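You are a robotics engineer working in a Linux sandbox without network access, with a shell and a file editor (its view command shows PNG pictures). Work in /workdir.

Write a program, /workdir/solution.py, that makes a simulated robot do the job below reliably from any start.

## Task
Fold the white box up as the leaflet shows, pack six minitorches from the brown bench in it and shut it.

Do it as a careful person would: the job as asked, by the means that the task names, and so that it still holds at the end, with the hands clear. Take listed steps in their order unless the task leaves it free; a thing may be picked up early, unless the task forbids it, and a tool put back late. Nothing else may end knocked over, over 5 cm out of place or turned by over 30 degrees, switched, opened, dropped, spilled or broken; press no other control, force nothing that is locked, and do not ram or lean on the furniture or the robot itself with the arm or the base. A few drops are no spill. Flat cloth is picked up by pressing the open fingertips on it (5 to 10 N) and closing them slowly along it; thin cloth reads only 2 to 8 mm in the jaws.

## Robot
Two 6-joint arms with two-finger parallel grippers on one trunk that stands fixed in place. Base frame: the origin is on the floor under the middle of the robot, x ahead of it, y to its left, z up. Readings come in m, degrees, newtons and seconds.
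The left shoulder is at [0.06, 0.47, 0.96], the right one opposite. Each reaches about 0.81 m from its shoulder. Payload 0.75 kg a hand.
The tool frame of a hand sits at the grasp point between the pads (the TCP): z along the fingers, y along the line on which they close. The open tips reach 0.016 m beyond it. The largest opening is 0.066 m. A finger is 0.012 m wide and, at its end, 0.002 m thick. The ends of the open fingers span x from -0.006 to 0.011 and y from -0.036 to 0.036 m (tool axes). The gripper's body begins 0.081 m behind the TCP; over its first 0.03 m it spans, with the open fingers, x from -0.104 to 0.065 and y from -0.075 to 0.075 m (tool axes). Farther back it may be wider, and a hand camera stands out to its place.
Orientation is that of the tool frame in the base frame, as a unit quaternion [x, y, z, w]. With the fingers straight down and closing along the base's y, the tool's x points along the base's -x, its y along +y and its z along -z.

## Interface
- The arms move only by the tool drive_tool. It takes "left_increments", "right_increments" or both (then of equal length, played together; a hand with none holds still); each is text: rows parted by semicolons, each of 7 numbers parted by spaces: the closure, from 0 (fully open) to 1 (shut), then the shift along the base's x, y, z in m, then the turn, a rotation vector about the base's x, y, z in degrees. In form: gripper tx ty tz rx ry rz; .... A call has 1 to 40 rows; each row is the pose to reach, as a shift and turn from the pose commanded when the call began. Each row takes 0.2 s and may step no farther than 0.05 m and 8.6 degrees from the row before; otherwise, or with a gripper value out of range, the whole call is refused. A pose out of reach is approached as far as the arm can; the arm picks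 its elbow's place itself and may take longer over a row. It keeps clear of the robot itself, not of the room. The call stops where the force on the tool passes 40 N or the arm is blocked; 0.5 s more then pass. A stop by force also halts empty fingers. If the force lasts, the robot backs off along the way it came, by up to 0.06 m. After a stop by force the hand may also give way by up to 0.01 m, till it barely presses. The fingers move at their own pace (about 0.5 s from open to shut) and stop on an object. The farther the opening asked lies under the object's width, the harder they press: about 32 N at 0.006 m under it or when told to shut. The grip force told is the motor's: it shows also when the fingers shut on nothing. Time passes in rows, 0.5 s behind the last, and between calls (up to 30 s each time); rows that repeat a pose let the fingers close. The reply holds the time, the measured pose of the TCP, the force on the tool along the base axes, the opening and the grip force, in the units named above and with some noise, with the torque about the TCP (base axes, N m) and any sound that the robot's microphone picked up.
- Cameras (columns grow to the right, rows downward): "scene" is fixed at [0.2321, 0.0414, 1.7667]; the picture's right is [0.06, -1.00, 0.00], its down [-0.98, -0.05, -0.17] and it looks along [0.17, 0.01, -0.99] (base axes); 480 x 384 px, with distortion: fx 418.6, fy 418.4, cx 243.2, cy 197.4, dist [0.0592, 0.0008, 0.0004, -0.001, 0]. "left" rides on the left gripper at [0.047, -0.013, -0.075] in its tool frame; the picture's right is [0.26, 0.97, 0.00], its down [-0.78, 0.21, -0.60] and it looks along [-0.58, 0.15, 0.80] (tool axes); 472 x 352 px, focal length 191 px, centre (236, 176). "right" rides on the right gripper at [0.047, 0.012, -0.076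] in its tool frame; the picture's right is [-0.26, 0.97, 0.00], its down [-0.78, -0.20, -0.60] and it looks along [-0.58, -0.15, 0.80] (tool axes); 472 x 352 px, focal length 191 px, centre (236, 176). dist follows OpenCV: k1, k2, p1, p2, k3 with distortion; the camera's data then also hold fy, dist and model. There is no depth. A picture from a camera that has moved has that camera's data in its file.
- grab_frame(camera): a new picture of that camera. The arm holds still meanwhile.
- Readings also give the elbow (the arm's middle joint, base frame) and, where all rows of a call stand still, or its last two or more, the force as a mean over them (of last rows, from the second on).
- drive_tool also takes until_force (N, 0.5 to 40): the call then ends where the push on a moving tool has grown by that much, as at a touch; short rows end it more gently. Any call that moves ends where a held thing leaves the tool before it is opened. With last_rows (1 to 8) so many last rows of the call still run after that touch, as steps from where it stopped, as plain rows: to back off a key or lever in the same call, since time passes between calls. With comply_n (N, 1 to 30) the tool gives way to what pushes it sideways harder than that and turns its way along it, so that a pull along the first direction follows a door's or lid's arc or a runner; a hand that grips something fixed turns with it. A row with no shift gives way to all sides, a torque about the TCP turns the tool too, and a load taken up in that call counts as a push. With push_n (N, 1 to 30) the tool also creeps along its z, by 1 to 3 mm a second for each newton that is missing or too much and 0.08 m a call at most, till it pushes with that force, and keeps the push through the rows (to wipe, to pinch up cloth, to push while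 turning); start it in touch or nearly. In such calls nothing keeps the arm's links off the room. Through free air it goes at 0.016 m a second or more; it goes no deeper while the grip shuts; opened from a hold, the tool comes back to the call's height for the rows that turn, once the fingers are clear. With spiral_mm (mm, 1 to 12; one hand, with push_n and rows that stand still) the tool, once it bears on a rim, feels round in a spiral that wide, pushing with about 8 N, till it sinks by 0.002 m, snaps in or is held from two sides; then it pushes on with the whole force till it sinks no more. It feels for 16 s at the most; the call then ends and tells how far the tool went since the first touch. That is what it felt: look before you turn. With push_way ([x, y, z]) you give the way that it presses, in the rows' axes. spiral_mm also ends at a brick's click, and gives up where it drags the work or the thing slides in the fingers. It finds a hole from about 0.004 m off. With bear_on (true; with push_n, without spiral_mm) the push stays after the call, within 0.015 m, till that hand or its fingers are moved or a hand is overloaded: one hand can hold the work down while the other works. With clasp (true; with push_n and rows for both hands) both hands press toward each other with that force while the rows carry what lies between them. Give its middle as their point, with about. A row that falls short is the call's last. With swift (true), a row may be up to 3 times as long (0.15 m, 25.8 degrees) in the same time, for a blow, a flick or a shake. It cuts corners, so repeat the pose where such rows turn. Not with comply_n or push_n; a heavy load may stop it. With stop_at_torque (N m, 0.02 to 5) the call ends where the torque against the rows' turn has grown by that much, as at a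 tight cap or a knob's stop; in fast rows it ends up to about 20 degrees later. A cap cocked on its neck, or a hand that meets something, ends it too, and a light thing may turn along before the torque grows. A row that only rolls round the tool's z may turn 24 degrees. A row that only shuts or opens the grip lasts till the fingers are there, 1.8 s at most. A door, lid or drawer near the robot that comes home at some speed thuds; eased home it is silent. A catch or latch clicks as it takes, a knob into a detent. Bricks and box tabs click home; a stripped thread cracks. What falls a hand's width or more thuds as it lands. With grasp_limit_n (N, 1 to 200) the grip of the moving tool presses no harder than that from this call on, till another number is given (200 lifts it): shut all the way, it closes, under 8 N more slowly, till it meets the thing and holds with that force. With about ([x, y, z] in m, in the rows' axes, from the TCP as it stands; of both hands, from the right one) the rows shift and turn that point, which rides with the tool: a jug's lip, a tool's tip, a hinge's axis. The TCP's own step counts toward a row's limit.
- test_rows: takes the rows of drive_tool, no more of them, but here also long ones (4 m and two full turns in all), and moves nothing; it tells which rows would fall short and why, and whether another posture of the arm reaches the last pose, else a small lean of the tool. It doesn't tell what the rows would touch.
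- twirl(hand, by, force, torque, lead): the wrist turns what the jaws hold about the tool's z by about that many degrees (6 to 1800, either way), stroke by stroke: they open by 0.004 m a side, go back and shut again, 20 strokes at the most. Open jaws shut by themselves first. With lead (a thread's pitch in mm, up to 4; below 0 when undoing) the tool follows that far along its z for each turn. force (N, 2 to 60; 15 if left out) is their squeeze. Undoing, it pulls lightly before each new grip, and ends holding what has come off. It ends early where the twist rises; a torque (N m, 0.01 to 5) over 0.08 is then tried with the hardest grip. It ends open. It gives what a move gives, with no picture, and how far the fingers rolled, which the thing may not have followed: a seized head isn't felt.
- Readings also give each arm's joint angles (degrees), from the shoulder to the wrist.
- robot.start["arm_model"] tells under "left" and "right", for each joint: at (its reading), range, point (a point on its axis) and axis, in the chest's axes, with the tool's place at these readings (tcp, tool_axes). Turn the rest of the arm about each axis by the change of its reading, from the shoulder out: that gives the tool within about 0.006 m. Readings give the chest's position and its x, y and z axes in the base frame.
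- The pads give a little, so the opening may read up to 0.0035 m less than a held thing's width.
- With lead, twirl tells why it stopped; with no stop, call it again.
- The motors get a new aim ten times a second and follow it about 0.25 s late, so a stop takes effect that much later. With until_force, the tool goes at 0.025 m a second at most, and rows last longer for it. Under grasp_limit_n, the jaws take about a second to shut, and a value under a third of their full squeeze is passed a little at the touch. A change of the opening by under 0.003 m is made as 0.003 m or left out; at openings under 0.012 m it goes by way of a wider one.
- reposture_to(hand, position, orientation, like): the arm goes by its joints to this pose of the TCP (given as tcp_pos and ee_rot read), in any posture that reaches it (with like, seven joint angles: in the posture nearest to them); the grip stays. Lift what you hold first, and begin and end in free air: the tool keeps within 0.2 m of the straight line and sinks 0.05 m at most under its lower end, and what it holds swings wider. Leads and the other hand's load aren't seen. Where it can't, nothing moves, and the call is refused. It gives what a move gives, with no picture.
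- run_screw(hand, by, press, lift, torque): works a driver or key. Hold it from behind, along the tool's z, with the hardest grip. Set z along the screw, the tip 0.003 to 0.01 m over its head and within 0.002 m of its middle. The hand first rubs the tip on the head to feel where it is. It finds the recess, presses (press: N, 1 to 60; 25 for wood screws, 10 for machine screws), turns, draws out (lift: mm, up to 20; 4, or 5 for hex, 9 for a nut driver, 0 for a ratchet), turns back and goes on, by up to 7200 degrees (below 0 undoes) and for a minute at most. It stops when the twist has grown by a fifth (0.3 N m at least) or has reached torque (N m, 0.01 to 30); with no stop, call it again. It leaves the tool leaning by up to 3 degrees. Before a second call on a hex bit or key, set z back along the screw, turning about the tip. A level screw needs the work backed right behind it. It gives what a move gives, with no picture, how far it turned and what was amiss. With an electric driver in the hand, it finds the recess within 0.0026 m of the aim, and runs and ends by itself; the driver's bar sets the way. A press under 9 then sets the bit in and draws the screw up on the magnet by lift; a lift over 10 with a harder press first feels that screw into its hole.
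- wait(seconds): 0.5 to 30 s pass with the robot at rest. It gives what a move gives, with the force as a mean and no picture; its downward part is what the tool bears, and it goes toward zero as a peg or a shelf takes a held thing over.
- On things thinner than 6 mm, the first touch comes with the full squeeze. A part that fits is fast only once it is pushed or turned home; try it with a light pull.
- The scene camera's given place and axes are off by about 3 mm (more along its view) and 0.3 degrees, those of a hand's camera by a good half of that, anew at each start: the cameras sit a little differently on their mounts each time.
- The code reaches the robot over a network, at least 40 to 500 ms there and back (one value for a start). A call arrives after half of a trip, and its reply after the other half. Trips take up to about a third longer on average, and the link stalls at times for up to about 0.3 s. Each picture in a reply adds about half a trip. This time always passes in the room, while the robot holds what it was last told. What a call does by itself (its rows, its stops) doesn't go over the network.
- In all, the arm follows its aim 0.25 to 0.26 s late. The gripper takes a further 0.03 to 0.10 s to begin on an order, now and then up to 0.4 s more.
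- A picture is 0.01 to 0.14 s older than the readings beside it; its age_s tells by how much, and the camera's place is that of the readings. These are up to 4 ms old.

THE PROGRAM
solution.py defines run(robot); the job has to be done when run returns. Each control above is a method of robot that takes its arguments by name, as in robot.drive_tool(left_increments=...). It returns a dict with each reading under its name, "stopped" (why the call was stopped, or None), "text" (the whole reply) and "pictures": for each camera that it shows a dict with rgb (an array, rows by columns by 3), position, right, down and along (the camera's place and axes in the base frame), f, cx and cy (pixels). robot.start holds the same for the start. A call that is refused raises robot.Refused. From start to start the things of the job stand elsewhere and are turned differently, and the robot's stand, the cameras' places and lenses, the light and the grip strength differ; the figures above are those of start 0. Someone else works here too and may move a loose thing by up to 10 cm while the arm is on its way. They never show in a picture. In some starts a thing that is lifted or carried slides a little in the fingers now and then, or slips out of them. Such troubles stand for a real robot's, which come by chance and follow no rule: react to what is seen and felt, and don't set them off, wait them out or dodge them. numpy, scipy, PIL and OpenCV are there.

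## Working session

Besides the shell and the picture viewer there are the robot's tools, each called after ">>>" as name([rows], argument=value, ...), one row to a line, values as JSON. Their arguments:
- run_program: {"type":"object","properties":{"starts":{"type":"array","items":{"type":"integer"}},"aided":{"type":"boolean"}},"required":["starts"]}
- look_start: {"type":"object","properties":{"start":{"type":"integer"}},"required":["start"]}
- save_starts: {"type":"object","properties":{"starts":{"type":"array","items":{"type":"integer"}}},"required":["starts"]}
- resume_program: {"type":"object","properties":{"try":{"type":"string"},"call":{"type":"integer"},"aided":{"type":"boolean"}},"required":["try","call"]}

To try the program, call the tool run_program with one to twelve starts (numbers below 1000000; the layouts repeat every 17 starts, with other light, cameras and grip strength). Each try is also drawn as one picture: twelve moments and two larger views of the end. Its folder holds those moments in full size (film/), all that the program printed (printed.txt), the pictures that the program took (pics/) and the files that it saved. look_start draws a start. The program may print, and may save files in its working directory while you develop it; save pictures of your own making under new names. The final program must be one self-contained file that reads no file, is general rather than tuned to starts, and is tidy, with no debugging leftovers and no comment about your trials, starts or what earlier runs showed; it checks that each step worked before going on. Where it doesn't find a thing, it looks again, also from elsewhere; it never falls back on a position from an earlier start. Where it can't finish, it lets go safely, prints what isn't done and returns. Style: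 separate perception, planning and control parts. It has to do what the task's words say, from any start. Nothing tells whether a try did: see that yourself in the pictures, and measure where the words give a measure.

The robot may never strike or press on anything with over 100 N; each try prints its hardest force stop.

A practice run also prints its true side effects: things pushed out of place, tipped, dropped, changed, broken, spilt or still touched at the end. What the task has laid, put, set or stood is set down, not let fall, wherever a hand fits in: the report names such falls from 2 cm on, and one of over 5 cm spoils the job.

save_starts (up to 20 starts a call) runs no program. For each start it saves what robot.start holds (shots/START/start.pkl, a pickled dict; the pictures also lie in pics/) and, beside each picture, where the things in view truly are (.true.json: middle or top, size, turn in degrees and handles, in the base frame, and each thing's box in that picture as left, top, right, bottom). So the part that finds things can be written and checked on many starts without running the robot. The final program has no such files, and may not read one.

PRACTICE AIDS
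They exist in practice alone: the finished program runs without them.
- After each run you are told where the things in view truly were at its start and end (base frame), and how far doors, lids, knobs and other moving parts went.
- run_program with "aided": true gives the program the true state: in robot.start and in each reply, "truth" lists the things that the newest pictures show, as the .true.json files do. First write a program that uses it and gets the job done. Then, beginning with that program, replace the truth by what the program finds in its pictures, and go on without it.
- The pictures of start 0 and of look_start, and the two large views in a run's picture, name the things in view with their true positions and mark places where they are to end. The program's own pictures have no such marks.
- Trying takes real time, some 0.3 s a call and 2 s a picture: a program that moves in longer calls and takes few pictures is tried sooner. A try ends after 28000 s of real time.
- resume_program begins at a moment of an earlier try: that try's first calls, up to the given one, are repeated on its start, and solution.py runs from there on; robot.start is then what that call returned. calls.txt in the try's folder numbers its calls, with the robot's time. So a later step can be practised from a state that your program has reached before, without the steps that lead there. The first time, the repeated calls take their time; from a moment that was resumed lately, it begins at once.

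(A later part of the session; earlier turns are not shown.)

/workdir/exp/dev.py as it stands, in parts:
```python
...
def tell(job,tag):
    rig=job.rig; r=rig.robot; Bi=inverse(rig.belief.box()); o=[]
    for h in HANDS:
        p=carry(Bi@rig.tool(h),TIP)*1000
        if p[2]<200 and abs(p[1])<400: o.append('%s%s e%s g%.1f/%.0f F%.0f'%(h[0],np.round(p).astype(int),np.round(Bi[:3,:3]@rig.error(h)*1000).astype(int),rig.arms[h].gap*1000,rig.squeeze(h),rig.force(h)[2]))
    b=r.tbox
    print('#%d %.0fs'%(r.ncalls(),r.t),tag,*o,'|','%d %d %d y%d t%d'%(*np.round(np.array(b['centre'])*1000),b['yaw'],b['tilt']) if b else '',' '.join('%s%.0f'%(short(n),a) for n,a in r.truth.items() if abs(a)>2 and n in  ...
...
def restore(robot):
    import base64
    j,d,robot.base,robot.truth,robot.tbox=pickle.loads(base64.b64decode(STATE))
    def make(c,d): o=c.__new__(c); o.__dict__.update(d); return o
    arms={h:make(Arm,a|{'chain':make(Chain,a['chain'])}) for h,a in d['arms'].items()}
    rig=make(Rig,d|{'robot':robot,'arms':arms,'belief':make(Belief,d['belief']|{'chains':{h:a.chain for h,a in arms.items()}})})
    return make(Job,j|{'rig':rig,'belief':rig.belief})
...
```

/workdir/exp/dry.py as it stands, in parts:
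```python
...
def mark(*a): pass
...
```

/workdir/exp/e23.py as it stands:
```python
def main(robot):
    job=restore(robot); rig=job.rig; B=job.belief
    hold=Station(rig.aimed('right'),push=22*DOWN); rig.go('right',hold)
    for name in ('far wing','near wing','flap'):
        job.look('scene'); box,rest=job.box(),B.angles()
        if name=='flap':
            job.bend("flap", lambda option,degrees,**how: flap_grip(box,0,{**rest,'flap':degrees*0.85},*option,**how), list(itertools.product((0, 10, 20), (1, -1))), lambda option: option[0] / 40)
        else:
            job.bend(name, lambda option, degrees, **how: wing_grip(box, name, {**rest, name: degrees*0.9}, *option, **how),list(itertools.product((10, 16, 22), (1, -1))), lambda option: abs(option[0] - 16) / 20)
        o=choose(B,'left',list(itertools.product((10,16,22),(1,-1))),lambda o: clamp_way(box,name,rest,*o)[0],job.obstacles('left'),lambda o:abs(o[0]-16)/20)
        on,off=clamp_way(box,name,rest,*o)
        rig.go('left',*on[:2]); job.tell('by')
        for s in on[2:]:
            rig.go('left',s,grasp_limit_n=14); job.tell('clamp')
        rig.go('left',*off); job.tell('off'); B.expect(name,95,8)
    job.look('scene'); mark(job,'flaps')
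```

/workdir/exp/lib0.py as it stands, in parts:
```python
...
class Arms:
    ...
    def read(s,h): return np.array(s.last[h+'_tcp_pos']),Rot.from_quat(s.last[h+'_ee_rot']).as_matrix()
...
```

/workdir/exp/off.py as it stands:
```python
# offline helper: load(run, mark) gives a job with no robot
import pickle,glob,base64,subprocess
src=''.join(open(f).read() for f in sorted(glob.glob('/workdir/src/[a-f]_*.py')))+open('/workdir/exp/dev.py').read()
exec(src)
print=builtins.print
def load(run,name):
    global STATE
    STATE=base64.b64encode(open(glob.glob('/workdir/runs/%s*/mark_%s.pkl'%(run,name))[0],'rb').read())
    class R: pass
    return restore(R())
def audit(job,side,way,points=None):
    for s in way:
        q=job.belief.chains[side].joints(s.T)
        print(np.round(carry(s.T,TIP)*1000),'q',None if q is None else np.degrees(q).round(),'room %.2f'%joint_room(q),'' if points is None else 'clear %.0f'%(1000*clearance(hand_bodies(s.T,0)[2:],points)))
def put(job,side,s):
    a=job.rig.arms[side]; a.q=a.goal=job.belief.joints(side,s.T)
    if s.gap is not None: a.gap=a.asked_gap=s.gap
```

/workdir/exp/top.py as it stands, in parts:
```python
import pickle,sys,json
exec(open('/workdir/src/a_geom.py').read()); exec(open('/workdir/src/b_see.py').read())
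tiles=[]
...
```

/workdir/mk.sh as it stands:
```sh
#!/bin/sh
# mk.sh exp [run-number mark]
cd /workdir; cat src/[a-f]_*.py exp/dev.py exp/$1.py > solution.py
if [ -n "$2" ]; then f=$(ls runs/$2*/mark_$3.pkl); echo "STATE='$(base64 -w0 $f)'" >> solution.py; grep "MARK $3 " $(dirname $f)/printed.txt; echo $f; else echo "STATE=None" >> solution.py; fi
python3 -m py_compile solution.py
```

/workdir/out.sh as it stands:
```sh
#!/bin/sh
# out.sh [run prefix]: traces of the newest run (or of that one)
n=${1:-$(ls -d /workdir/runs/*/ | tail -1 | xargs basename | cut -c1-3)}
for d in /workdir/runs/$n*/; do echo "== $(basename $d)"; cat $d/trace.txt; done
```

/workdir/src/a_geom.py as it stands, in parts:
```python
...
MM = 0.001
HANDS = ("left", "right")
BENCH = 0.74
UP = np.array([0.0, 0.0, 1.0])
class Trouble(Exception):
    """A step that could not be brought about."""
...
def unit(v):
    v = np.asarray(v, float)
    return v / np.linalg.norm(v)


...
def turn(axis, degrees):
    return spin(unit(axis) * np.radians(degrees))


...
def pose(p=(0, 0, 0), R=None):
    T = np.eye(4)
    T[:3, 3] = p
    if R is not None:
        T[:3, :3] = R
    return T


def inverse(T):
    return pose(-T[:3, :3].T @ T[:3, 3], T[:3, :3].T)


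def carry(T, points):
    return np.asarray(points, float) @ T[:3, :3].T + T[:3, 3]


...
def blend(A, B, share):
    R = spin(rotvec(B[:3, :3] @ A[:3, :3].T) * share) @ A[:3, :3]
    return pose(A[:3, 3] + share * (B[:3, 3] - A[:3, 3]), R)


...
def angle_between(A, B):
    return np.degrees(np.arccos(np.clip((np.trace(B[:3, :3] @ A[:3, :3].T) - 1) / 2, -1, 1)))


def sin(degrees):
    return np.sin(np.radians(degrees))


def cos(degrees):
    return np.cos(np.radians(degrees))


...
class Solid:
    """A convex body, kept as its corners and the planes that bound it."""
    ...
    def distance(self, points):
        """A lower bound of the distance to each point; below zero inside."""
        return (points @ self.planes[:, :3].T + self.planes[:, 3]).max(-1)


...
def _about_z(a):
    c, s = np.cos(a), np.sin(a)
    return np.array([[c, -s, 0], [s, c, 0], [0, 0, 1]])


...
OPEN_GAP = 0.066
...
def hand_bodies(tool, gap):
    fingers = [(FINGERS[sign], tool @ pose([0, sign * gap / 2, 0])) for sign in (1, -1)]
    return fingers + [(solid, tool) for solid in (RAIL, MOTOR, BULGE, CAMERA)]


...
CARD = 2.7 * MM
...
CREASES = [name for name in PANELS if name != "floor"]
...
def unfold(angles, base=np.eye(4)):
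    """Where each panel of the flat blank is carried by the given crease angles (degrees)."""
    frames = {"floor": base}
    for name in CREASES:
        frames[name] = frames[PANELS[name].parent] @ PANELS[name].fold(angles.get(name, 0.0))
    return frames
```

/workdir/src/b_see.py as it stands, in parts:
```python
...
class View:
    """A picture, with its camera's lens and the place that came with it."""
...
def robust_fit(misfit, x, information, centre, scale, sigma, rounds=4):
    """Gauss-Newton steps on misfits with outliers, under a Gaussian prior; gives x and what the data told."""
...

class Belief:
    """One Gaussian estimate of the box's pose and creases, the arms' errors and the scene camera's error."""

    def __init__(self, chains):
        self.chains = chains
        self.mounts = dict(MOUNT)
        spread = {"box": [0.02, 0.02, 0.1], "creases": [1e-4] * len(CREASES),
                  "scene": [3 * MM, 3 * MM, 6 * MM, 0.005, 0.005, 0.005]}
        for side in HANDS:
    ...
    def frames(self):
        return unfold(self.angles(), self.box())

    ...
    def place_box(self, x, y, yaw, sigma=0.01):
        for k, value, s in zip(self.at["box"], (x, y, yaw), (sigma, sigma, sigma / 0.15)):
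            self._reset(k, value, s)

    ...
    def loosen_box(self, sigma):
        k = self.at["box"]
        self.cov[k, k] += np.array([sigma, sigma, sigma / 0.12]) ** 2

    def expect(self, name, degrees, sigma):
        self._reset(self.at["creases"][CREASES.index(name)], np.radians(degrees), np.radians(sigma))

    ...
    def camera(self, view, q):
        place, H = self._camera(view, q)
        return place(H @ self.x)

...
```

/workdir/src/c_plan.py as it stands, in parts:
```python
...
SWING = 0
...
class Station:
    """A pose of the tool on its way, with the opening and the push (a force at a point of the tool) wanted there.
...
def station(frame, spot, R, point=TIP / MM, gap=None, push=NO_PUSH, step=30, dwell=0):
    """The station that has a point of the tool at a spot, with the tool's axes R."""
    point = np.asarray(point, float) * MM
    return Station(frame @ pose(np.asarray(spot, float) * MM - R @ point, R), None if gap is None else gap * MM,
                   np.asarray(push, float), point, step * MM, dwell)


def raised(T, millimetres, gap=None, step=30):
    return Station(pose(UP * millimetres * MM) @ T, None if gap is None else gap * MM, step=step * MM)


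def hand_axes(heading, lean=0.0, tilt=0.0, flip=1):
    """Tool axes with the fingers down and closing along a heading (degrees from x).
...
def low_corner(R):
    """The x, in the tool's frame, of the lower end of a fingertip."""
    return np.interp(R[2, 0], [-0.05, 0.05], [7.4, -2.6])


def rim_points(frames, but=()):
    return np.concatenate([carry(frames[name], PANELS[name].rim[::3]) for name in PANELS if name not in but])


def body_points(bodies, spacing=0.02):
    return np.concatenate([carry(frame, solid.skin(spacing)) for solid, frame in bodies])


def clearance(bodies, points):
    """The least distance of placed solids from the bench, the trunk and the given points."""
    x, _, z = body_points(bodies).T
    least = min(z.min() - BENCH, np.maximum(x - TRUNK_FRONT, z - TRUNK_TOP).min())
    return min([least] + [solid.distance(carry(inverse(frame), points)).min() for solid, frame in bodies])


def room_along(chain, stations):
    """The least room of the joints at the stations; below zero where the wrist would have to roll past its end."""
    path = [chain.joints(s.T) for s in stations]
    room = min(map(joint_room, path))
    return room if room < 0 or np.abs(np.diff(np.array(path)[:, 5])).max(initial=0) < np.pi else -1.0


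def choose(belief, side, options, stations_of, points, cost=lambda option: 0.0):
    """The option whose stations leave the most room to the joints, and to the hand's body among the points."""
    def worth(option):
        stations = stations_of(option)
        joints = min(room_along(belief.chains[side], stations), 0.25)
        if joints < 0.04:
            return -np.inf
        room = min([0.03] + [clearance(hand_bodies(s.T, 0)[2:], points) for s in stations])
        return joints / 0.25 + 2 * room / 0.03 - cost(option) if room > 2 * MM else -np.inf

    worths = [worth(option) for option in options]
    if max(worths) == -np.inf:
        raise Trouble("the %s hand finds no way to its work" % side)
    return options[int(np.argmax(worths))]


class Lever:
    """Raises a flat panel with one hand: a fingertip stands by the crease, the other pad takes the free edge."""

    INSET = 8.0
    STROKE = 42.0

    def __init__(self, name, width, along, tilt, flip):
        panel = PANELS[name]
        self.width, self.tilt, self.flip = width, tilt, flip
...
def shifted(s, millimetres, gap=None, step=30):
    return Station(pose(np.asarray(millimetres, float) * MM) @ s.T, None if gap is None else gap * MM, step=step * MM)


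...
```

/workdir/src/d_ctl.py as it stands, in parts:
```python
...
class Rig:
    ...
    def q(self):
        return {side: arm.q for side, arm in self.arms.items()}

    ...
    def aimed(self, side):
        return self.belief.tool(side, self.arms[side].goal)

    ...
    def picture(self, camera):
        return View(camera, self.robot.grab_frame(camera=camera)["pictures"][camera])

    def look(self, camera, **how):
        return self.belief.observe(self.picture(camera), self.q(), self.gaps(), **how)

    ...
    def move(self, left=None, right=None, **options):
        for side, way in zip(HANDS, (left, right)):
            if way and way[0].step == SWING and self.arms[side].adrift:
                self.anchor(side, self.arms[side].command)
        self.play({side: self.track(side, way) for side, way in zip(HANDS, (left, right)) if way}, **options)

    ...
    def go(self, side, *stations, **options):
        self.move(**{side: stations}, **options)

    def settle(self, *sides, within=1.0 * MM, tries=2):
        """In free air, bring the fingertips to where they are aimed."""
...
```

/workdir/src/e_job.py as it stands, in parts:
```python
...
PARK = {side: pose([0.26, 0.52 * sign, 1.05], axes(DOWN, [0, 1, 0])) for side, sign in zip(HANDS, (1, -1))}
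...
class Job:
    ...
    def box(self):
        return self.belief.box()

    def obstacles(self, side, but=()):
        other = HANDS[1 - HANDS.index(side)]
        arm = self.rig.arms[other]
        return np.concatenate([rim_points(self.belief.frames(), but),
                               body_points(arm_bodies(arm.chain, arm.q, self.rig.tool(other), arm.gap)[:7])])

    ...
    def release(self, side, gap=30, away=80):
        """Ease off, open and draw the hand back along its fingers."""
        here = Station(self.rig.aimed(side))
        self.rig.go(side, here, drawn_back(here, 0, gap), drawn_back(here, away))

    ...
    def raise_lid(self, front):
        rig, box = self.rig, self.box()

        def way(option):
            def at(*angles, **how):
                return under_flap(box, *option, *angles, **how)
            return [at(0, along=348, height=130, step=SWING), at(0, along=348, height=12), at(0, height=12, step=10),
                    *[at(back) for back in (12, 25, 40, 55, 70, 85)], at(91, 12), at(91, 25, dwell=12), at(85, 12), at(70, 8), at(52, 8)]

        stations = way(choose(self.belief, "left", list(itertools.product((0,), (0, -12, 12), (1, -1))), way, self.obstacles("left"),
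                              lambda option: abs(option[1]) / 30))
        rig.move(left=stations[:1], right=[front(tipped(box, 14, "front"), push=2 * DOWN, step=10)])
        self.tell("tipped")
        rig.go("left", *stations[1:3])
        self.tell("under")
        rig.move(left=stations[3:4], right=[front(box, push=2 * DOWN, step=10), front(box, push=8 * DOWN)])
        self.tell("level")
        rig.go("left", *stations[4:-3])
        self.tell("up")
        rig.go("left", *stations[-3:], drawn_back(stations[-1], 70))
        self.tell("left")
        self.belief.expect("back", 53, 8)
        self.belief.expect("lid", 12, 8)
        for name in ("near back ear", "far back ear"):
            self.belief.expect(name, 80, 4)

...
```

View /workdir/v/a.png

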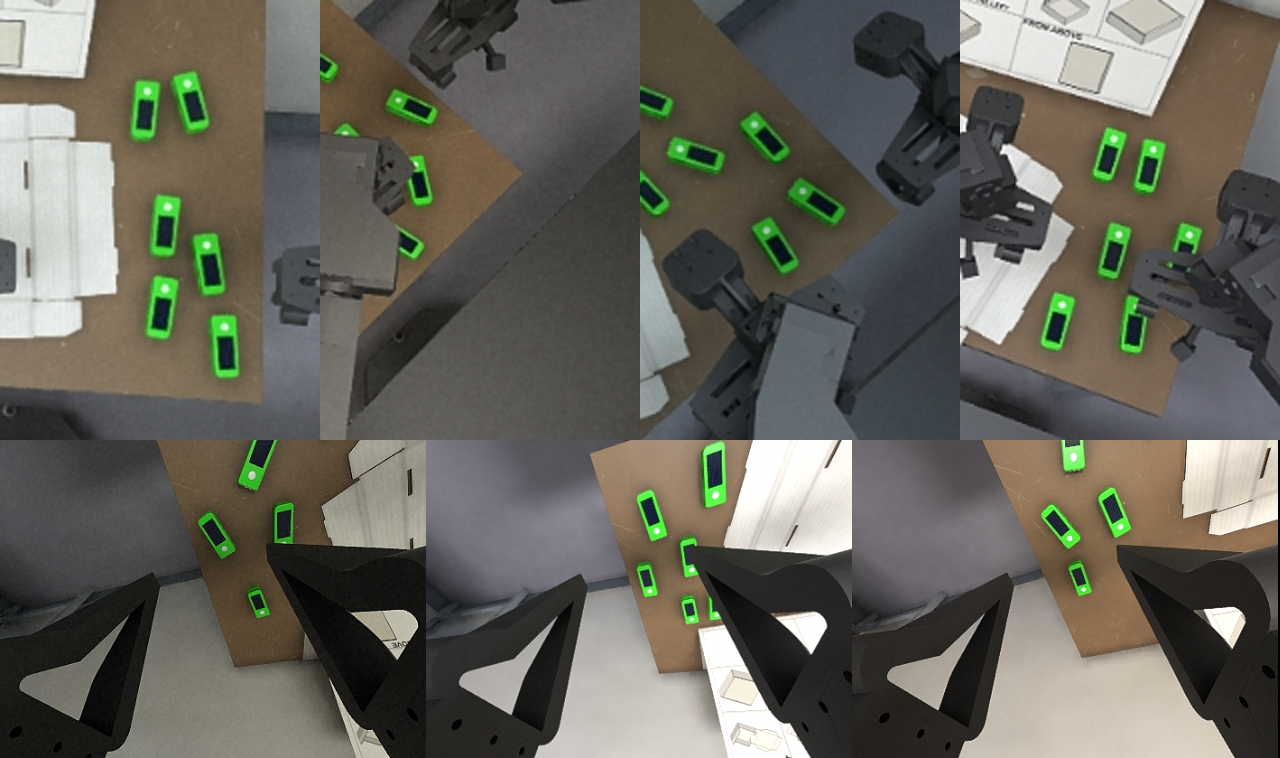

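```bash
cd /workdir; cat >> src/a_geom.py <<'E'


TORCH = Solid(np.array([(sx * x, sy * y, z) for x, y, z in ((37, 11, 3), (33, 15, 3), (37, 11, 16), (33, 15, 16), (33, 11, 0), (33, 11, 19))
                        for sx in (1, -1) for sy in (1, -1)]) * MM)


def lying(x, y, yaw, level=BENCH):
    return pose([x, y, level], _about_z(yaw))


def heading(T):
    return np.arctan2(T[1, 0], T[0, 0])
E
python3 - <<'E'
s=open('/workdir/src/b_see.py').read()
new='''def find_torches(view, camera):
    """The poses of the green things in a picture, each with whether it shows as one whole torch."""
    eye, middle = camera[:3, 3], BENCH + 10 * MM
    ways = np.array([[cos(a), sin(a)] for a in range(0, 360, 10)])

    def flatten(rays):
        return (eye + rays * (middle - eye[2]) / rays[:, 2:])[:, :2]

    def fit(spots):
        reach = (spots @ ways.T).max(0)

        def misfit(x):
            return ((flatten(carry(lying(*x[:3]), TORCH.corners) - eye) @ ways.T).max(0) + x[3] - reach) / MM

        centre, (length, width), degrees = cv2.minAreaRect(np.float32(spots / MM))
        x = np.array([*np.array(centre) * MM, np.radians(degrees + 90 * (length < width)), 0])
        for scale in (4, 1.5):
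            x, _ = robust_fit(misfit, x, np.diag([1, 1, 1, 1 / (0.3 * MM) ** 2]), x * [1, 1, 1, 0], scale, 1.0)
        return lying(*x[:3]), np.sqrt(np.mean(misfit(x) ** 2)) < 3

    rgb = cv2.resize(view.rgb, None, fx=2, fy=2, interpolation=cv2.INTER_LINEAR) + 8
    green = rgb[..., 1] > 1.45 * np.maximum(rgb[..., 0], rgb[..., 2])
    found = []
    for contour in cv2.findContours(np.uint8(green), cv2.RETR_EXTERNAL, cv2.CHAIN_APPROX_NONE)[0]:
        rays = view.rays(camera, (contour[:, 0] + 0.5) / 2)
        if len(rays) > 30 and (rays[:, 2] < -0.15).all():
            spots = flatten(rays)
            if cv2.contourArea(cv2.convexHull(np.float32(spots / MM))) > 400:
                found.append(fit(spots))
    return found


class Belief:'''
s=s.replace('class Belief:',new,1)
open('/workdir/src/b_see.py','w').write(s)
E
cat > exp/t_torch.py <<'E'
exec(open('/workdir/exp/off.py').read())
import json,time
for s in range(17):
    st=pickle.load(open(f'shots/{s}/start.pkl','rb'))
    for cam in ('scene','right'):
        v=View(cam,st['pictures'][cam]); t0=time.time(); f=find_torches(v,v.told); dt=time.time()-t0
        tr=json.load(open(f'shots/{s}/pics/000_{cam}.true.json'))
        tr=[t for t in (tr if isinstance(tr,list) else tr['things']) if t['name']=='minitorch']
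        o=[]
        for T,w in f:
            if not tr: o.append('?'); continue
            t=min(tr,key=lambda t:np.linalg.norm(np.array(t['centre'][:2])-T[:2,3]))
            e=(T[:2,3]-t['centre'][:2])*1000
            o.append(('%.0f,%.0f,%.0f'%(*e,(np.degrees(heading(T))-t['yaw']+90)%180-90)) if w else '-')
        if cam=='scene' or s<5: print(s,cam,len(tr),' '.join(o),'%.2fs'%dt)
E
python3 exp/t_torch.py
```

```text
0 scene 6 -3,-1,0 -3,-1,0 -3,-1,0 -3,-2,0 -3,-3,-1 -3,-2,-0 0.02s
0 right 6 -1,13,2 - -3,5,-3 -1,7,3 -3,4,2 -0,2,3 0.01s
1 scene 6 -2,5,1 -2,5,1 -2,5,0 -2,6,1 -2,6,1 -2,7,1 0.01s
1 right 6 11,4,-0 8,4,-3 9,5,-0 - 0.01s
2 scene 6 - 1,-8,0 0,-8,-1 - 2,-5,0 0.01s
2 right 6 35,5,3 26,6,2 - 20,-0,1 16,-1,2 17,-3,1 0.01s
3 scene 6 - -10,-4,-2 - - -8,-4,-1 -8,-4,-1 0.01s
3 right 6 -10,1,0 -6,0,1 - - 0.01s
4 scene 6 3,4,0 3,4,1 3,5,-0 3,5,1 2,4,1 3,5,1 0.01s
4 right 6 1,-9,-3 1,-3,-2 -2,1,-2 1,1,-2 4,2,-2 0.01s
5 scene 6 -2,2,-0 -2,2,0 -2,2,1 -2,2,-0 -3,1,0 -3,3,-1 0.01s
6 scene 6 -1,1,1 -1,1,-1 -3,1,1 -2,2,0 -3,3,0 0.01s
7 scene 6 -3,0,3 -4,-1,1 - -4,-1,1 -5,-1,0 -4,-1,0 0.01s
8 scene 6 7,7,-2 8,8,-0 8,7,0 8,9,-1 7,8,0 7,9,0 0.01s
9 scene 6 -3,-3,-0 -4,-3,1 -3,-2,0 -3,-2,1 - -5,-1,1 0.01s
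10 scene 6 3,-2,0 3,-2,0 3,-2,-1 3,-2,-1 3,-2,-0 3,-3,1 0.01s
11 scene 6 -2,3,-0 -1,3,-0 -1,2,-0 -1,2,0 - -1,2,-0 0.01s
12 scene 6 -7,18,0 -5,19,2 -8,18,-1 - -7,19,-1 - - 0.01s
13 scene 6 4,4,-0 2,4,-1 - - 2,4,0 3,5,-1 0.01s
14 scene 6 3,0,0 2,-1,-3 2,0,-0 1,-0,1 1,1,-0 0.01s
15 scene 6 - -3,-3,-3 - -4,-3,-2 -4,-3,-3 -3,-4,-2 0.01s
16 scene 6 -1,-5,-1 -1,-7,-5 -2,-4,-2 -1,-7,-6 -3,-4,1 -4,-3,-2 0.01s
```

```bash
cd /workdir; python3 - <<'E'
s=open('src/c_plan.py').read()
a=s.index('def choose('); b=s.index('class Lever')
s=s[:a]+'''def worth(belief, side, stations, points):
    """How much room the stations leave to the joints, and to the hand's body among the points."""
    joints = min(room_along(belief.chains[side], stations), 0.25)
    if joints < 0.04:
        return -np.inf
    room = min([0.03] + [clearance(hand_bodies(s.T, 0)[2:], points) for s in stations])
    return joints / 0.25 + 2 * room / 0.03 if room > 2 * MM else -np.inf


def choose(belief, side, options, stations_of, points, cost=lambda option: 0.0):
    """The option that is worth most beyond its cost."""
    worths = [worth(belief, side, stations_of(option), points) - cost(option) for option in options]
    if max(worths) == -np.inf:
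        raise Trouble("the %s hand finds no way to its work" % side)
    return options[int(np.argmax(worths))]


'''+s[b:]
s+='''

PLACES = [pose([x * MM, y * MM, CARD]) for y in (44, 3, -38) for x in (41, -41)]
HALF_TURN = pose(R=turn(UP, 180))
HOVER = 55


def torch_grip(torch, tilt, flip, lean, height=0.0, **how):
    """The station that has a lying torch between the pads, or that much above it."""
    R = hand_axes(90, lean, tilt, flip)
    return station(torch, (0, 0, 5.5 + 0.25 * abs(lean) + height), R, (low_corner(R), 0, 16), **how)


def torch_grips(belief, side, torch, points, gap):
    """For each way of holding a torch that lies so (tilt, flip), the best lean of the hand and what it is worth."""
    best = {}
    for tilt, flip, lean in itertools.product((0, -15, 15, -30, 30, -38, 38, -44, 44), (1, -1), (0, -7, 7, -14, 14)):
        grip = torch_grip(torch, tilt, flip, lean)
        value = worth(belief, side, [grip, raised(grip.T, HOVER + 10)], points) - abs(tilt) / 50 - abs(lean) / 14
        if value > -np.inf:
            room = min(solid.distance(carry(inverse(frame), points)).min() for solid, frame in hand_bodies(grip.T, gap * MM)[:2])
            value += min(room / (3 * MM) - 1, 0)
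            if room > -3 * MM and value > best.get((tilt, flip), (-np.inf,))[0]:
                best[tilt, flip] = value, lean
    return best


def plan_transfer(belief, side, torch, targets, points):
    """The best way for a hand to lay a torch on one of the targets: (hold, lean at the start, target, lean there), or None."""
    takes, found = torch_grips(belief, side, torch, points, 44), []
    for target in targets if takes else ():
        for hold, (value, lean) in torch_grips(belief, side, target, points, 36).items():
            if hold in takes:
                start, end = torch_grip(torch, *hold, takes[hold][1], HOVER).T, torch_grip(target, *hold, lean, HOVER).T
                if room_along(belief.chains[side], [Station(blend(start, end, share)) for share in np.linspace(0, 1, 7)]) > 0.03:
                    found.append((value + takes[hold][0] - angle_between(start, end) / 200, (hold, takes[hold][1], target, lean)))
    return max(found, key=lambda entry: entry[0])[1] if found else None


def torch_points(torches):
    return body_points([(TORCH, T) for T in torches], 8 * MM) if torches else np.zeros((0, 3))


def relay_spots(torch, points):
    """Free places in the middle of the bench, where one hand can leave a torch for the other."""
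    spots = [lying(x, y, np.radians(yaw)) for y in (-0.02, -0.05, 0.0, -0.08) for x in (0.33, 0.37, 0.29, 0.41) for yaw in (0, 30, -30)]
    free = [T for T in spots if (np.abs(carry(inverse(T), points)[:, :2]) > [0.05, 0.042]).any(1).all()]
    return free
'''
open('src/c_plan.py','w').write(s)
E
cat > exp/t_plan.py <<'E'
exec(open('/workdir/exp/off.py').read())
import json,time
for s in range(17):
    st=pickle.load(open(f'shots/{s}/start.pkl','rb'))
    class R: start=st
    job=Job(R()); B=job.belief
    tr=json.load(open(f'shots/{s}/pics/000_scene.true.json')); tr=[t for t in (tr if isinstance(tr,list) else tr['things']) if t['name']=='minitorch']
    ts=[lying(*t['centre'][:2],np.radians(t['yaw'])) for t in tr]
    P=torch_points(ts); edge=P[P[:,0]<0.46][:,1].max()
    y0=max(0.115,edge+0.122); B.place_box(0.34,y0,0)
    ang={n:90 for n in CREASES}|{'back':38,'lid':8,'flap':70,'near wing':70,'far wing':70}
    rim=rim_points(unfold(ang,B.box())); o=[]; t0=time.time(); done=[]
    for pl in PLACES:
        slot=B.box()@pl; ts.sort(key=lambda T:np.linalg.norm(T[:2,3]-[0.3,0.1])); T=ts.pop(0); pts=np.vstack([rim,torch_points(ts+done)])
        for side in HANDS:
            p=plan_transfer(B,side,T,[slot,slot@HALF_TURN],pts)
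            if p: o.append('%s%s%d/%d'%(side[0],p[0],p[1],p[3])); break
        else:
            for spot in relay_spots(T,pts)[:12]:
                p=plan_transfer(B,'right',T,[spot,spot@HALF_TURN],pts); p2=p and plan_transfer(B,'left',spot,[slot,slot@HALF_TURN],pts)
                if p2: o.append('R%s%d/%d>%s%d/%d'%(p[0],p[1],p[3],p2[0],p2[1],p2[3])); break
            else: o.append('FAIL%s'%np.round([*T[:2,3]*1000,np.degrees(heading(T))]))
        done.append(slot)
    print(s,'%.3f'%y0,' '.join(o).replace(', ',','),'%.1fs'%(time.time()-t0))
E
python3 exp/t_plan.py
```

```text
0 0.115 R(0,1)0/0>(0,-1)0/0 R(0,1)0/0>(0,1)0/0 r(-30,1)0/14 r(0,1)0/14 r(-38,1)0/0 r(-15,1)0/0 1.8s
1 0.115 R(0,1)0/0>(0,-1)0/0 R(0,1)0/0>(0,1)0/0 r(-30,1)0/14 r(-15,1)0/14 r(-38,1)0/0 r(-15,1)0/0 1.8s
2 0.115 l(0,-1)-7/0 l(-15,1)-14/0 l(-15,1)-7/0 r(0,1)0/14 r(-38,1)0/0 r(-15,1)7/0 1.0s
3 0.161 l(0,1)0/0 l(-15,1)0/0 l(-15,-1)-7/0 R(0,1)0/0>(0,1)0/7 R(-44,1)14/0>(0,-1)0/0 R(-30,1)0/7>(0,1)0/0 2.3s
4 0.115 l(0,-1)-14/0 l(-30,1)-14/7 r(-30,1)0/14 r(0,1)0/14 r(-38,1)0/0 r(-30,1)0/0 1.0s
5 0.115 l(-15,-1)-7/0 R(-30,1)14/0>(0,1)0/0 r(-30,1)0/14 r(-15,1)0/14 r(-38,1)0/0 r(-38,1)0/0 1.2s
6 0.115 l(0,1)-14/0 R(0,-1)0/0>(0,1)0/0 r(-30,1)0/14 r(0,1)0/14 r(-38,1)0/0 r(-15,1)0/0 1.3s
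7 0.118 l(0,-1)0/0 l(-15,1)-14/0 R(0,1)0/0>(0,-1)0/7 r(-30,1)14/7 R(0,1)0/0>(0,-1)0/0 r(-15,1)14/0 1.9s
8 0.115 R(0,1)0/0>(0,-1)0/0 R(0,1)0/0>(0,1)0/0 r(-30,1)0/14 r(-15,1)0/14 r(-38,1)-7/0 r(-15,1)0/0 1.8s
9 0.126 l(0,1)0/0 R(0,1)0/0>(0,1)0/0 l(-15,1)-14/0 r(-30,1)0/14 R(0,1)0/0>(0,-1)0/0 r(-15,1)0/0 1.9s
10 0.115 l(0,-1)0/0 l(-15,1)-7/0 r(-30,1)0/14 r(0,1)0/14 r(-38,1)0/0 r(-15,1)7/0 1.0s
11 0.115 l(-15,-1)0/0 R(0,-1)0/0>(0,1)0/0 r(-30,1)0/14 r(0,1)0/14 r(-38,1)0/0 r(-15,1)0/0 1.4s
12 0.115 R(0,1)0/0>(0,-1)0/0 R(0,1)0/0>(0,1)0/0 r(-30,1)0/14 r(0,1)0/14 r(-38,1)0/0 r(-15,1)0/0 1.8s
13 0.115 l(-15,1)-7/0 R(0,-1)0/0>(0,1)0/0 r(-30,1)0/14 r(0,1)0/14 r(-38,1)0/0 r(-15,1)0/0 1.5s
14 0.115 l(-15,1)-7/0 R(0,1)0/0>(0,1)0/0 r(-30,1)0/14 r(0,1)0/14 r(-38,1)0/0 r(-15,1)0/0 1.3s
15 0.115 l(-15,1)-14/0 R(0,1)0/0>(0,1)0/0 r(-30,1)0/14 r(0,1)0/14 r(-38,1)0/0 r(-15,1)0/0 1.3s
16 0.115 l(-15,1)-14/0 R(0,1)0/0>(0,1)0/0 r(-30,1)0/14 r(-15,1)0/14 r(-38,1)0/0 r(-15,1)0/0 1.3s
```

```bash
cd /workdir; cat >> src/e_job.py <<'E'

    def over(self, side, s, gap=None):
        """A station high over another, drawn in a little toward the shoulder."""
        inward = unit((self.belief.chains[side].shoulder - s.T[:3, 3]) * [1, 1, 0])
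        return shifted(s, 95 * UP + 25 * inward, gap, SWING)

    def park(self, *sides):
        self.rig.move(**{side: [Station(PARK[side], OPEN_GAP, step=SWING)] for side in sides})

    def survey(self, side):
        """Look at the open box with a hand's camera, which ties that arm to it."""
        def view(option):
            return [station(self.box(), (-25, -60, 110), hand_axes(90, *option), gap=66)]

        option = choose(self.belief, side, list(itertools.product((0, 12), (0, -15), (-1,))), view, self.obstacles(side), lambda option: np.abs(option).sum() / 30)
        self.rig.go(side, self.over(side, view(option)[0], 66), *view(option))
        self.look(side)
        self.rig.go(side, self.over(side, view(option)[0]), Station(PARK[side], step=SWING))

    def torches(self):
        view = self.rig.picture("scene")
        return find_torches(view, self.belief.camera(view, self.rig.q()))

    def transfer(self, side, torch, plan):
        """Lay a torch on its target; gives whether it got there."""
        rig, (hold, lean, target, last_lean) = self.rig, plan
        hover = torch_grip(torch, *hold, lean, HOVER)
        rig.go(side, self.over(side, hover, 66), hover)
        view = rig.picture(side)
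        near = [T for T, whole in find_torches(view, self.belief.camera(view, rig.q()))
                if whole and np.linalg.norm(T[:2, 3] - torch[:2, 3]) < 0.025 and abs(T[:3, 0] @ torch[:3, 0]) > cos(15)]
        if not near:
            print("! not seen", [(np.round(T[:2, 3] * 1000), w) for T, w in find_torches(view, self.belief.camera(view, rig.q()))])
            rig.go(side, self.over(side, hover))
            return False
        print("seen off", (near[0] - torch)[:2, 3] * 1000, np.round(near[0][:2, 3] * 1000), plan[0], lean, last_lean)
        torch = min((near[0], near[0] @ HALF_TURN), key=lambda T: angle_between(T, torch))
        rig.go(side, torch_grip(torch, *hold, lean, 24, gap=44))
        rig.settle(side, within=1.5 * MM)
        rig.go(side, torch_grip(torch, *hold, lean, step=10), torch_grip(torch, *hold, lean, gap=0, dwell=1), grasp_limit_n=200)
        self.tell("gripped")
        if not 0.024 < rig.arms[side].gap < 0.034:
            rig.go(side, torch_grip(torch, *hold, lean, gap=44), hover, self.over(side, hover))
            return False
        height = 58 if max(T[2, 3] for T in (torch, target)) > BENCH + MM else 27
        rig.go(side, torch_grip(torch, *hold, lean, height, step=15), torch_grip(target, *hold, last_lean, height, step=25), unbroken=True)
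        self.tell("carried")
        held = not rig.lost_hold and rig.arms[side].gap > 0.015
        if held:
            rig.settle(side, within=1.5 * MM)
            rig.go(side, torch_grip(target, *hold, last_lean, 8, step=15), torch_grip(target, *hold, last_lean, -1, step=4, dwell=1),
                   torch_grip(target, *hold, last_lean, -1, gap=37, dwell=2))
            self.tell("laid")
            rig.go(side, torch_grip(target, *hold, last_lean, HOVER, step=15), self.over(side, torch_grip(target, *hold, last_lean, HOVER)))
        else:
            rig.go(side, self.over(side, Station(rig.aimed(side))))
        return held

    def pack_one(self, torch, place, points):
        """Take a torch to a place in the box, by way of the bench's middle if no one hand reaches both."""
        both = [place, place @ HALF_TURN]
        for side in HANDS:
            plan = plan_transfer(self.belief, side, torch, both, points)
            if plan:
                self.transfer(side, torch, plan)
                self.park(side)
                return True
        for spot in relay_spots(torch, points)[:12]:
            first = plan_transfer(self.belief, "right", torch, [spot, spot @ HALF_TURN], points)
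            second = first and plan_transfer(self.belief, "left", spot, both, points)
            if second:
                relayed = self.transfer("right", torch, first)
                self.park("right")
                if relayed:
                    self.transfer("left", spot, second)
                    self.park("left")
                return True
        return False

    def pack(self):
        for side in HANDS:
            self.survey(side)
        for _ in range(16):
            self.look("scene")
            box, torches = self.box(), [T for T, whole in self.torches()]
            inside = [(np.abs(carry(inverse(box), T[:3, 3])[:2]) < [0.1, 0.085]).all() for T in torches]
            print("torches", [tuple(np.round([*carry(inverse(box), T[:3, 3])[:2] * 1000, (np.degrees(heading(inverse(box) @ T)) + 90) % 180 - 90]).astype(int).tolist()) for T in torches])
            if sum(inside) >= 6:
                return
            packed = [T for T, within in zip(torches, inside) if within]
            loose = sorted((T for T, within in zip(torches, inside) if not within), key=lambda T: np.linalg.norm(T[:2, 3] - [0.3, 0.1]))
            free = [box @ place for place in PLACES if all(np.linalg.norm((T - box @ place)[:2, 3]) > 0.02 for T in packed)]
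            for k, torch in enumerate(loose):
                points = np.vstack([rim_points(self.belief.frames()), torch_points(packed + loose[:k] + loose[k + 1:])])
                if self.pack_one(torch, free[0], points):
                    break
            else:
                raise Trouble("no hand reaches the torches that are left")
        raise Trouble("the torches are not all in the box")
E
sed -i 's/            self.belief.expect(name, 80, 4)/            self.belief.expect(name, 91, 0.01)/' src/e_job.py
cat > exp/e24.py <<'E'
def main(robot):
    job=restore(robot); rig=job.rig; B=job.belief
    for n in ("near back ear", "far back ear"): B.expect(n,91,0.01)
    job.release('right'); B.loosen_box(2*MM); job.park('left','right')
    job.pack(); mark(job,'packed')
E
./mk.sh e24 047 flaps
```

```text
MARK flaps 141
runs/047_start0/mark_flaps.pkl
```

>>> resume_program(try="047_start0", call=141, aided=true)

```text
start 0: the program ran to its end; ended at 766 s after 134 calls; force stops 0; side effects: none; picture: runs/049_start0/film.png
truly, at the start (base frame, m): white box middle [0.453, 0.084, 0.741], turned 4.0 degrees; minitorch middle [0.413, -0.22, 0.749], turned 10.0 degrees; white box inside top [0.453, 0.086, 0.743], turned 4.0 degrees; minitorch middle [0.619, -0.194, 0.749], turned 16.0 degrees; minitorch middle [0.356, -0.164, 0.749], turned -7.0 degrees; minitorch middle [0.314, -0.24, 0.749], turned 4.0 degrees; minitorch middle [0.605, -0.136, 0.749], turned -3.0 degrees; minitorch middle [0.457, -0.165, 0.749], turned -4.0 degrees; white box left side middle [0.328, 0.075, 0.741], turned to 0.0 degrees (shut 90.0, open 0.0); white box left back ear middle [0.32, 0.184, 0.741], turned to 0.0 degrees (shut 90.0, open 0.0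); white box left front ear middle [0.336, -0.038, 0.741], turned to -0.0 degrees (shut 90.0, open 0.0); white box back wall middle [0.445, 0.194, 0.741], turned to -0.0 degrees (shut 90.0, open 0.0); white box front wall middle [0.462, -0.026, 0.741], turned to -0.0 degrees (shut 90.0, open 0.0); white box left lid wing middle [0.321, 0.294, 0.741], turned to 0.0 degrees (shut 90.0, open 0.0); white box wall top middle [0.464, -0.054, 0.741], turned to -0.0 degrees (shut 90.0, open 0.0); white box inner wall middle [0.466, -0.081, 0.741], turned to -0.0 degrees (shut 90.0, open 0.0)
truly, at the end (base frame, m): white box middle [0.341, 0.124, 0.741], turned -2.0 degrees; minitorch middle [0.383, 0.165, 0.752], turned -2.0 degrees; white box inside top [0.341, 0.126, 0.743], turned -2.0 degrees; minitorch middle [0.298, 0.172, 0.752], turned -1.0 degrees; minitorch middle [0.382, 0.127, 0.752], turned -2.0 degrees; minitorch middle [0.3, 0.135, 0.752], turned -4.0 degrees; minitorch middle [0.377, 0.085, 0.752], turned -3.0 degrees; minitorch middle [0.293, 0.094, 0.752], turned -6.0 degrees; white box lid flap middle [0.35, 0.358, 0.902], turned to 70.5 degrees (shut 90.0, open 0.0); white box left lid wing middle [0.244, 0.302, 0.842], turned to 70.2 degrees (shut 90.0, open 0.0); white box lid middle [0.348, 0.308, 0.827], turned to 7.4 degrees (shut 90.0, open 0.0); white box right lid wing middle [0.451, 0.294, 0.842], turned to 70.2 degrees (shut 90.0, open 0.0); white box left back ear middle [0.269, 0.212, 0.766], turned to 87.1 degrees (shut 90.0, open 0.0); white box back wall middle [0.345, 0.23, 0.756], turned to 36.8 degrees (shut 90.0, open 0.0); black plug middle [0.492, 0.68, 0.746], turned -90.0 degrees
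truly, parts that move: white box left side turns from 90 (shut) to 0 (open) degrees: 0 at the start, 0 to 89.1 on the way, 89.1 at the end; white box left back ear turns from 90 (shut) to 0 (open) degrees: 0 at the start, 0 to 90.9 on the way, 87.1 at the end; white box left front ear turns from 90 (shut) to 0 (open) degrees: -0 at the start, -0 to -0 on the way, -0 at the end; white box back wall turns from 90 (shut) to 0 (open) degrees: -0 at the start, -0 to 37.5 on the way, 36.8 at the end; white box front wall turns from 90 (shut) to 0 (open) degrees: -0 at the start, -0 to 90 on the way, 89.4 at the end; white box left lid wing turns from 90 (shut) to 0 (open) degrees: 0 at the start, 0 to 127.9 on the way, 70.2 at the end; white box wall top turns from 90 (shut) to 0 (open) degrees: -0 at the start, -0 to 89.1 on the way, 87.7 at the end; white box inner wall turns from 90 (shut) to 0 (open) degrees: -0 at the start, -0 to 91.6 on the way, 91.5 at the end
! not seen [(array([ 313., -238.]), np.False_), (array([342., -51.]), np.True_)]
TROUBLE no hand reaches the torches that are left
```

```bash
cd /workdir; ./out.sh 049 | cut -d'|' -f1; ls runs/049_start0/pics/*.png | tr '\n' ' '
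```

```text
== 049_start0
  see left 0.50 [341.4 124.7] -2.4 back38(1) lid8(1) flap69(5) NW69(5) FW74(1)
  see right 0.22 [341.4 124.7] -2.4 back38(1) lid8(1) flap69(5) NW69(5) FW74(1)
  see scene 0.47 [339.6 126.3] -2.4 back38(1) lid8(1) flap69(5) NW69(5) FW74(1)
torches [(-9, -365, 7), (29, -287, -4), (89, -340, 12), (131, -285, -1), (277, -250, -1), (293, -306, 19)]
seen off [-2.2 -0.6] [ 355. -163.] (0, 1) 0 0
#157 481s gripped r[  26 -288    4] e[-2  0 -2] g27.4/32 F3 
#158 483s carried r[  -5 -150   33] e[-1 -3  0] g27.4/32 F1 
#160 487s laid r[  -5 -147    2] e[-1 -1 -2] g37.5/0 F2 
! not seen [(array([ 313., -238.]), np.False_), (array([342., -51.]), np.True_)]
  see scene 0.48 [339.7 126.6] -2.5 back37(1) lid8(1) flap69(5) NW69(5) FW73(1)
torches [(-9, -365, 7), (35, -236, 4), (89, -340, 12), (131, -285, -1), (278, -250, -1), (293, -306, 19)]
seen off [-1.6 -0.3] [ 362. -111.] (-15, -1) -14 0
#174 525s gripped l[  38 -236   11] e[0 0 0] g29.4/32 F4 
#175 529s carried l[48 45 70] e[3 1 2] g28.8/30 F-5 
#178 534s laid l[45 44  9] e[-1  0  0] g37.0/0 F3 
  see scene 0.52 [339.8 126.9] -2.5 back37(1) lid9(1) flap69(5) NW69(5) FW73(1)
torches [(-8, -365, 7), (45, 43, 0), (89, -340, 12), (131, -285, -1), (278, -249, -1), (294, -306, 19)]
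seen off [-1.6 -1.6] [ 457. -165.] (0, 1) 0 0
#187 557s gripped r[ 129 -286    5] e[0 0 0] g27.4/31 F5 
#188 560s carried r[  -7 -147   33] e[-4  0  0] g27.4/31 F3 
#190 564s laid r[  -4 -147    4] e[-1  0 -1] g37.5/0 F3 
seen off [4.7 2.7] [335. -17.] (0, 1) 0 0
#197 584s gripped l[   0 -142    4] e[-1  2 -1] g27.4/32 F4 
#198 587s carried l[-40  43  68] e[ 1 -1  2] g27.4/32 F-4 
#200 592s laid l[-42  45   6] e[-1  1 -1] g37.5/0 F2 
  see scene 0.60 [340.  127.2] -2.5 back37(1) lid9(1) flap69(5) NW69(5) FW73(1)
torches [(-8, -364, 7), (-42, 46, 0), (45, 43, 0), (89, -340, 12), (277, -249, -1), (294, -306, 19)]
seen off [ 0.2 -2.4] [ 414. -219.] (0, 1) 0 0
#210 609s gripped r[  89 -342    4] e[ 0  0 -1] g27.4/32 F4 
#211 612s carried r[  -6 -150   33] e[-3 -2  0] g27.4/32 F2 
#213 616s laid r[  -4 -148    2] e[-1  0 -2] g37.5/0 F4 
seen off [-1.3  2.8] [329. -17.] (0, -1) 0 7
#219 635s gripped l[  -6 -144    3] e[-1  1 -2] g27.4/31 F4 
#220 638s carried l[41  3 69] e[0 0 1] g27.4/32 F-4 
#221 641s laid l[41  3  9] e[0 0 1] g37.5/0 F3 
  see scene 0.62 [340.1 127.4] -2.5 back36(1) lid9(1) flap69(5) NW69(5) FW73(1)
torches [(-9, -364, 7), (-41, 46, 0), (45, 3, 0), (44, 43, 0), (277, -249, -1), (293, -305, 19)]
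seen off [-0.5 -4.3] [ 315. -240.] (-15, 1) 0 14
#230 660s gripped r[  -5 -370    6] e[-1 -2  0] g27.7/32 F4 
#231 665s carried r[-37   1  71] e[-1 -2  0] g27.7/32 F1 
#233 669s laid r[-36   3  12] e[0 1 0] g37.0/0 F4 
  see scene 0.62 [340.2 127.5] -2.5 back36(1) lid9(1) flap68(5) NW69(5) FW73(0)
torches [(-42, 45, 1), (-37, 7, -3), (45, 3, 0), (44, 43, 0), (277, -249, -1), (293, -305, 19)]
seen off [ 1.1 -2.8] [ 607. -136.] (15, -1) -7 0
#243 690s gripped r[ 284 -252   10] e[1 0 2] g28.6/32 F5 
#244 694s carried r[  -2 -147   33] e[-3  0 -1] g28.6/32 F-5 
#247 699s laid r[   1 -148    7] e[0 0 1] g37.2/0 F3 
seen off [0.7 3. ] [331. -17.] (0, -1) 0 0
#255 719s gripped l[  -3 -144    4] e[ 0  0 -1] g27.4/32 F5 
#256 722s carried l[ 42 -38  68] e[1 0 1] g27.4/31 F-4 
#258 726s laid l[ 39 -37   6] e[-2  1 -1] g37.5/0 F2 
  see scene 0.62 [340.2 127.6] -2.6 back36(1) lid9(1) flap68(5) NW70(5) FW73(0)
torches [(-41, 45, 0), (-37, 7, -3), (42, -38, -1), (45, 6, 0), (44, 43, 0), (293, -305, 19)]
seen off [ 2.7 -3.5] [ 622. -194.] (-30, 1) 0 0
#268 747s gripped r[ 304 -307   12] e[3 0 4] g27.7/32 F4 
#269 752s carried r[-38 -38  68] e[-1  0 -1] g27.7/32 F2 
#271 756s laid r[-36 -36  12] e[1 2 2] g37.0/0 F4 
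  see scene 0.63 [340.3 127.7] -2.6 back36(1) lid9(1) flap68(5) NW70(5) FW73(0)
torches [(-43, -32, -3), (-39, 20, 17), (42, -38, -1), (45, 6, 0), (44, 43, 0)]
TROUBLE no hand reaches the torches that are left
runs/049_start0/pics/183_scene.png runs/049_start0/pics/187_left.png runs/049_start0/pics/191_right.png runs/049_start0/pics/193_scene.png runs/049_start0/pics/194_scene.png runs/049_start0/pics/196_right.png runs/049_start0/pics/208_left.png runs/049_start0/pics/211_scene.png runs/049_start0/pics/212_scene.png runs/049_start0/pics/214_left.png runs/049_start0/pics/226_scene.png runs/049_start0/pics/227_scene.png runs/049_start0/pics/229_right.png runs/049_start0/pics/240_left.png runs/049_start0/pics/249_scene.png runs/049_start0/pics/250_scene.png runs/049_start0/pics/252_right.png runs/049_start0/pics/264_left.png runs/049_start0/pics/271_scene.png runs/049_start0/pics/272_scene.png runs/049_start0/pics/274_right.png runs/049_start0/pics/283_scene.png runs/049_start0/pics/284_scene.png runs/049_start0/pics/286_right.png runs/049_start0/pics/298_left.png runs/049_start0/pics/309_scene.png runs/049_start0/pics/310_scene.png runs/049_start0/pics/312_right.png runs/049_start0/pics/322_scene.png runs/049_start0/pics/323_scene.png 
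```

```bash
cd /workdir; P=runs/049_start0/pics; python3 - <<'E'
import cv2,numpy as np
P='runs/049_start0/pics/'
a=[cv2.imread(P+n+'.png') for n in ('187_left','191_right','196_right','208_left')]
s=cv2.imread(P+'323_scene.png'); s=cv2.resize(s[130:306,130:366],(472,352),interpolation=cv2.INTER_CUBIC)
a+=[cv2.imread(P+'312_right.png'),s]
cv2.imwrite('v/a.png',np.vstack([np.hstack(a[:3]),np.hstack(a[3:])]))
E
```

```text
(no output)
```

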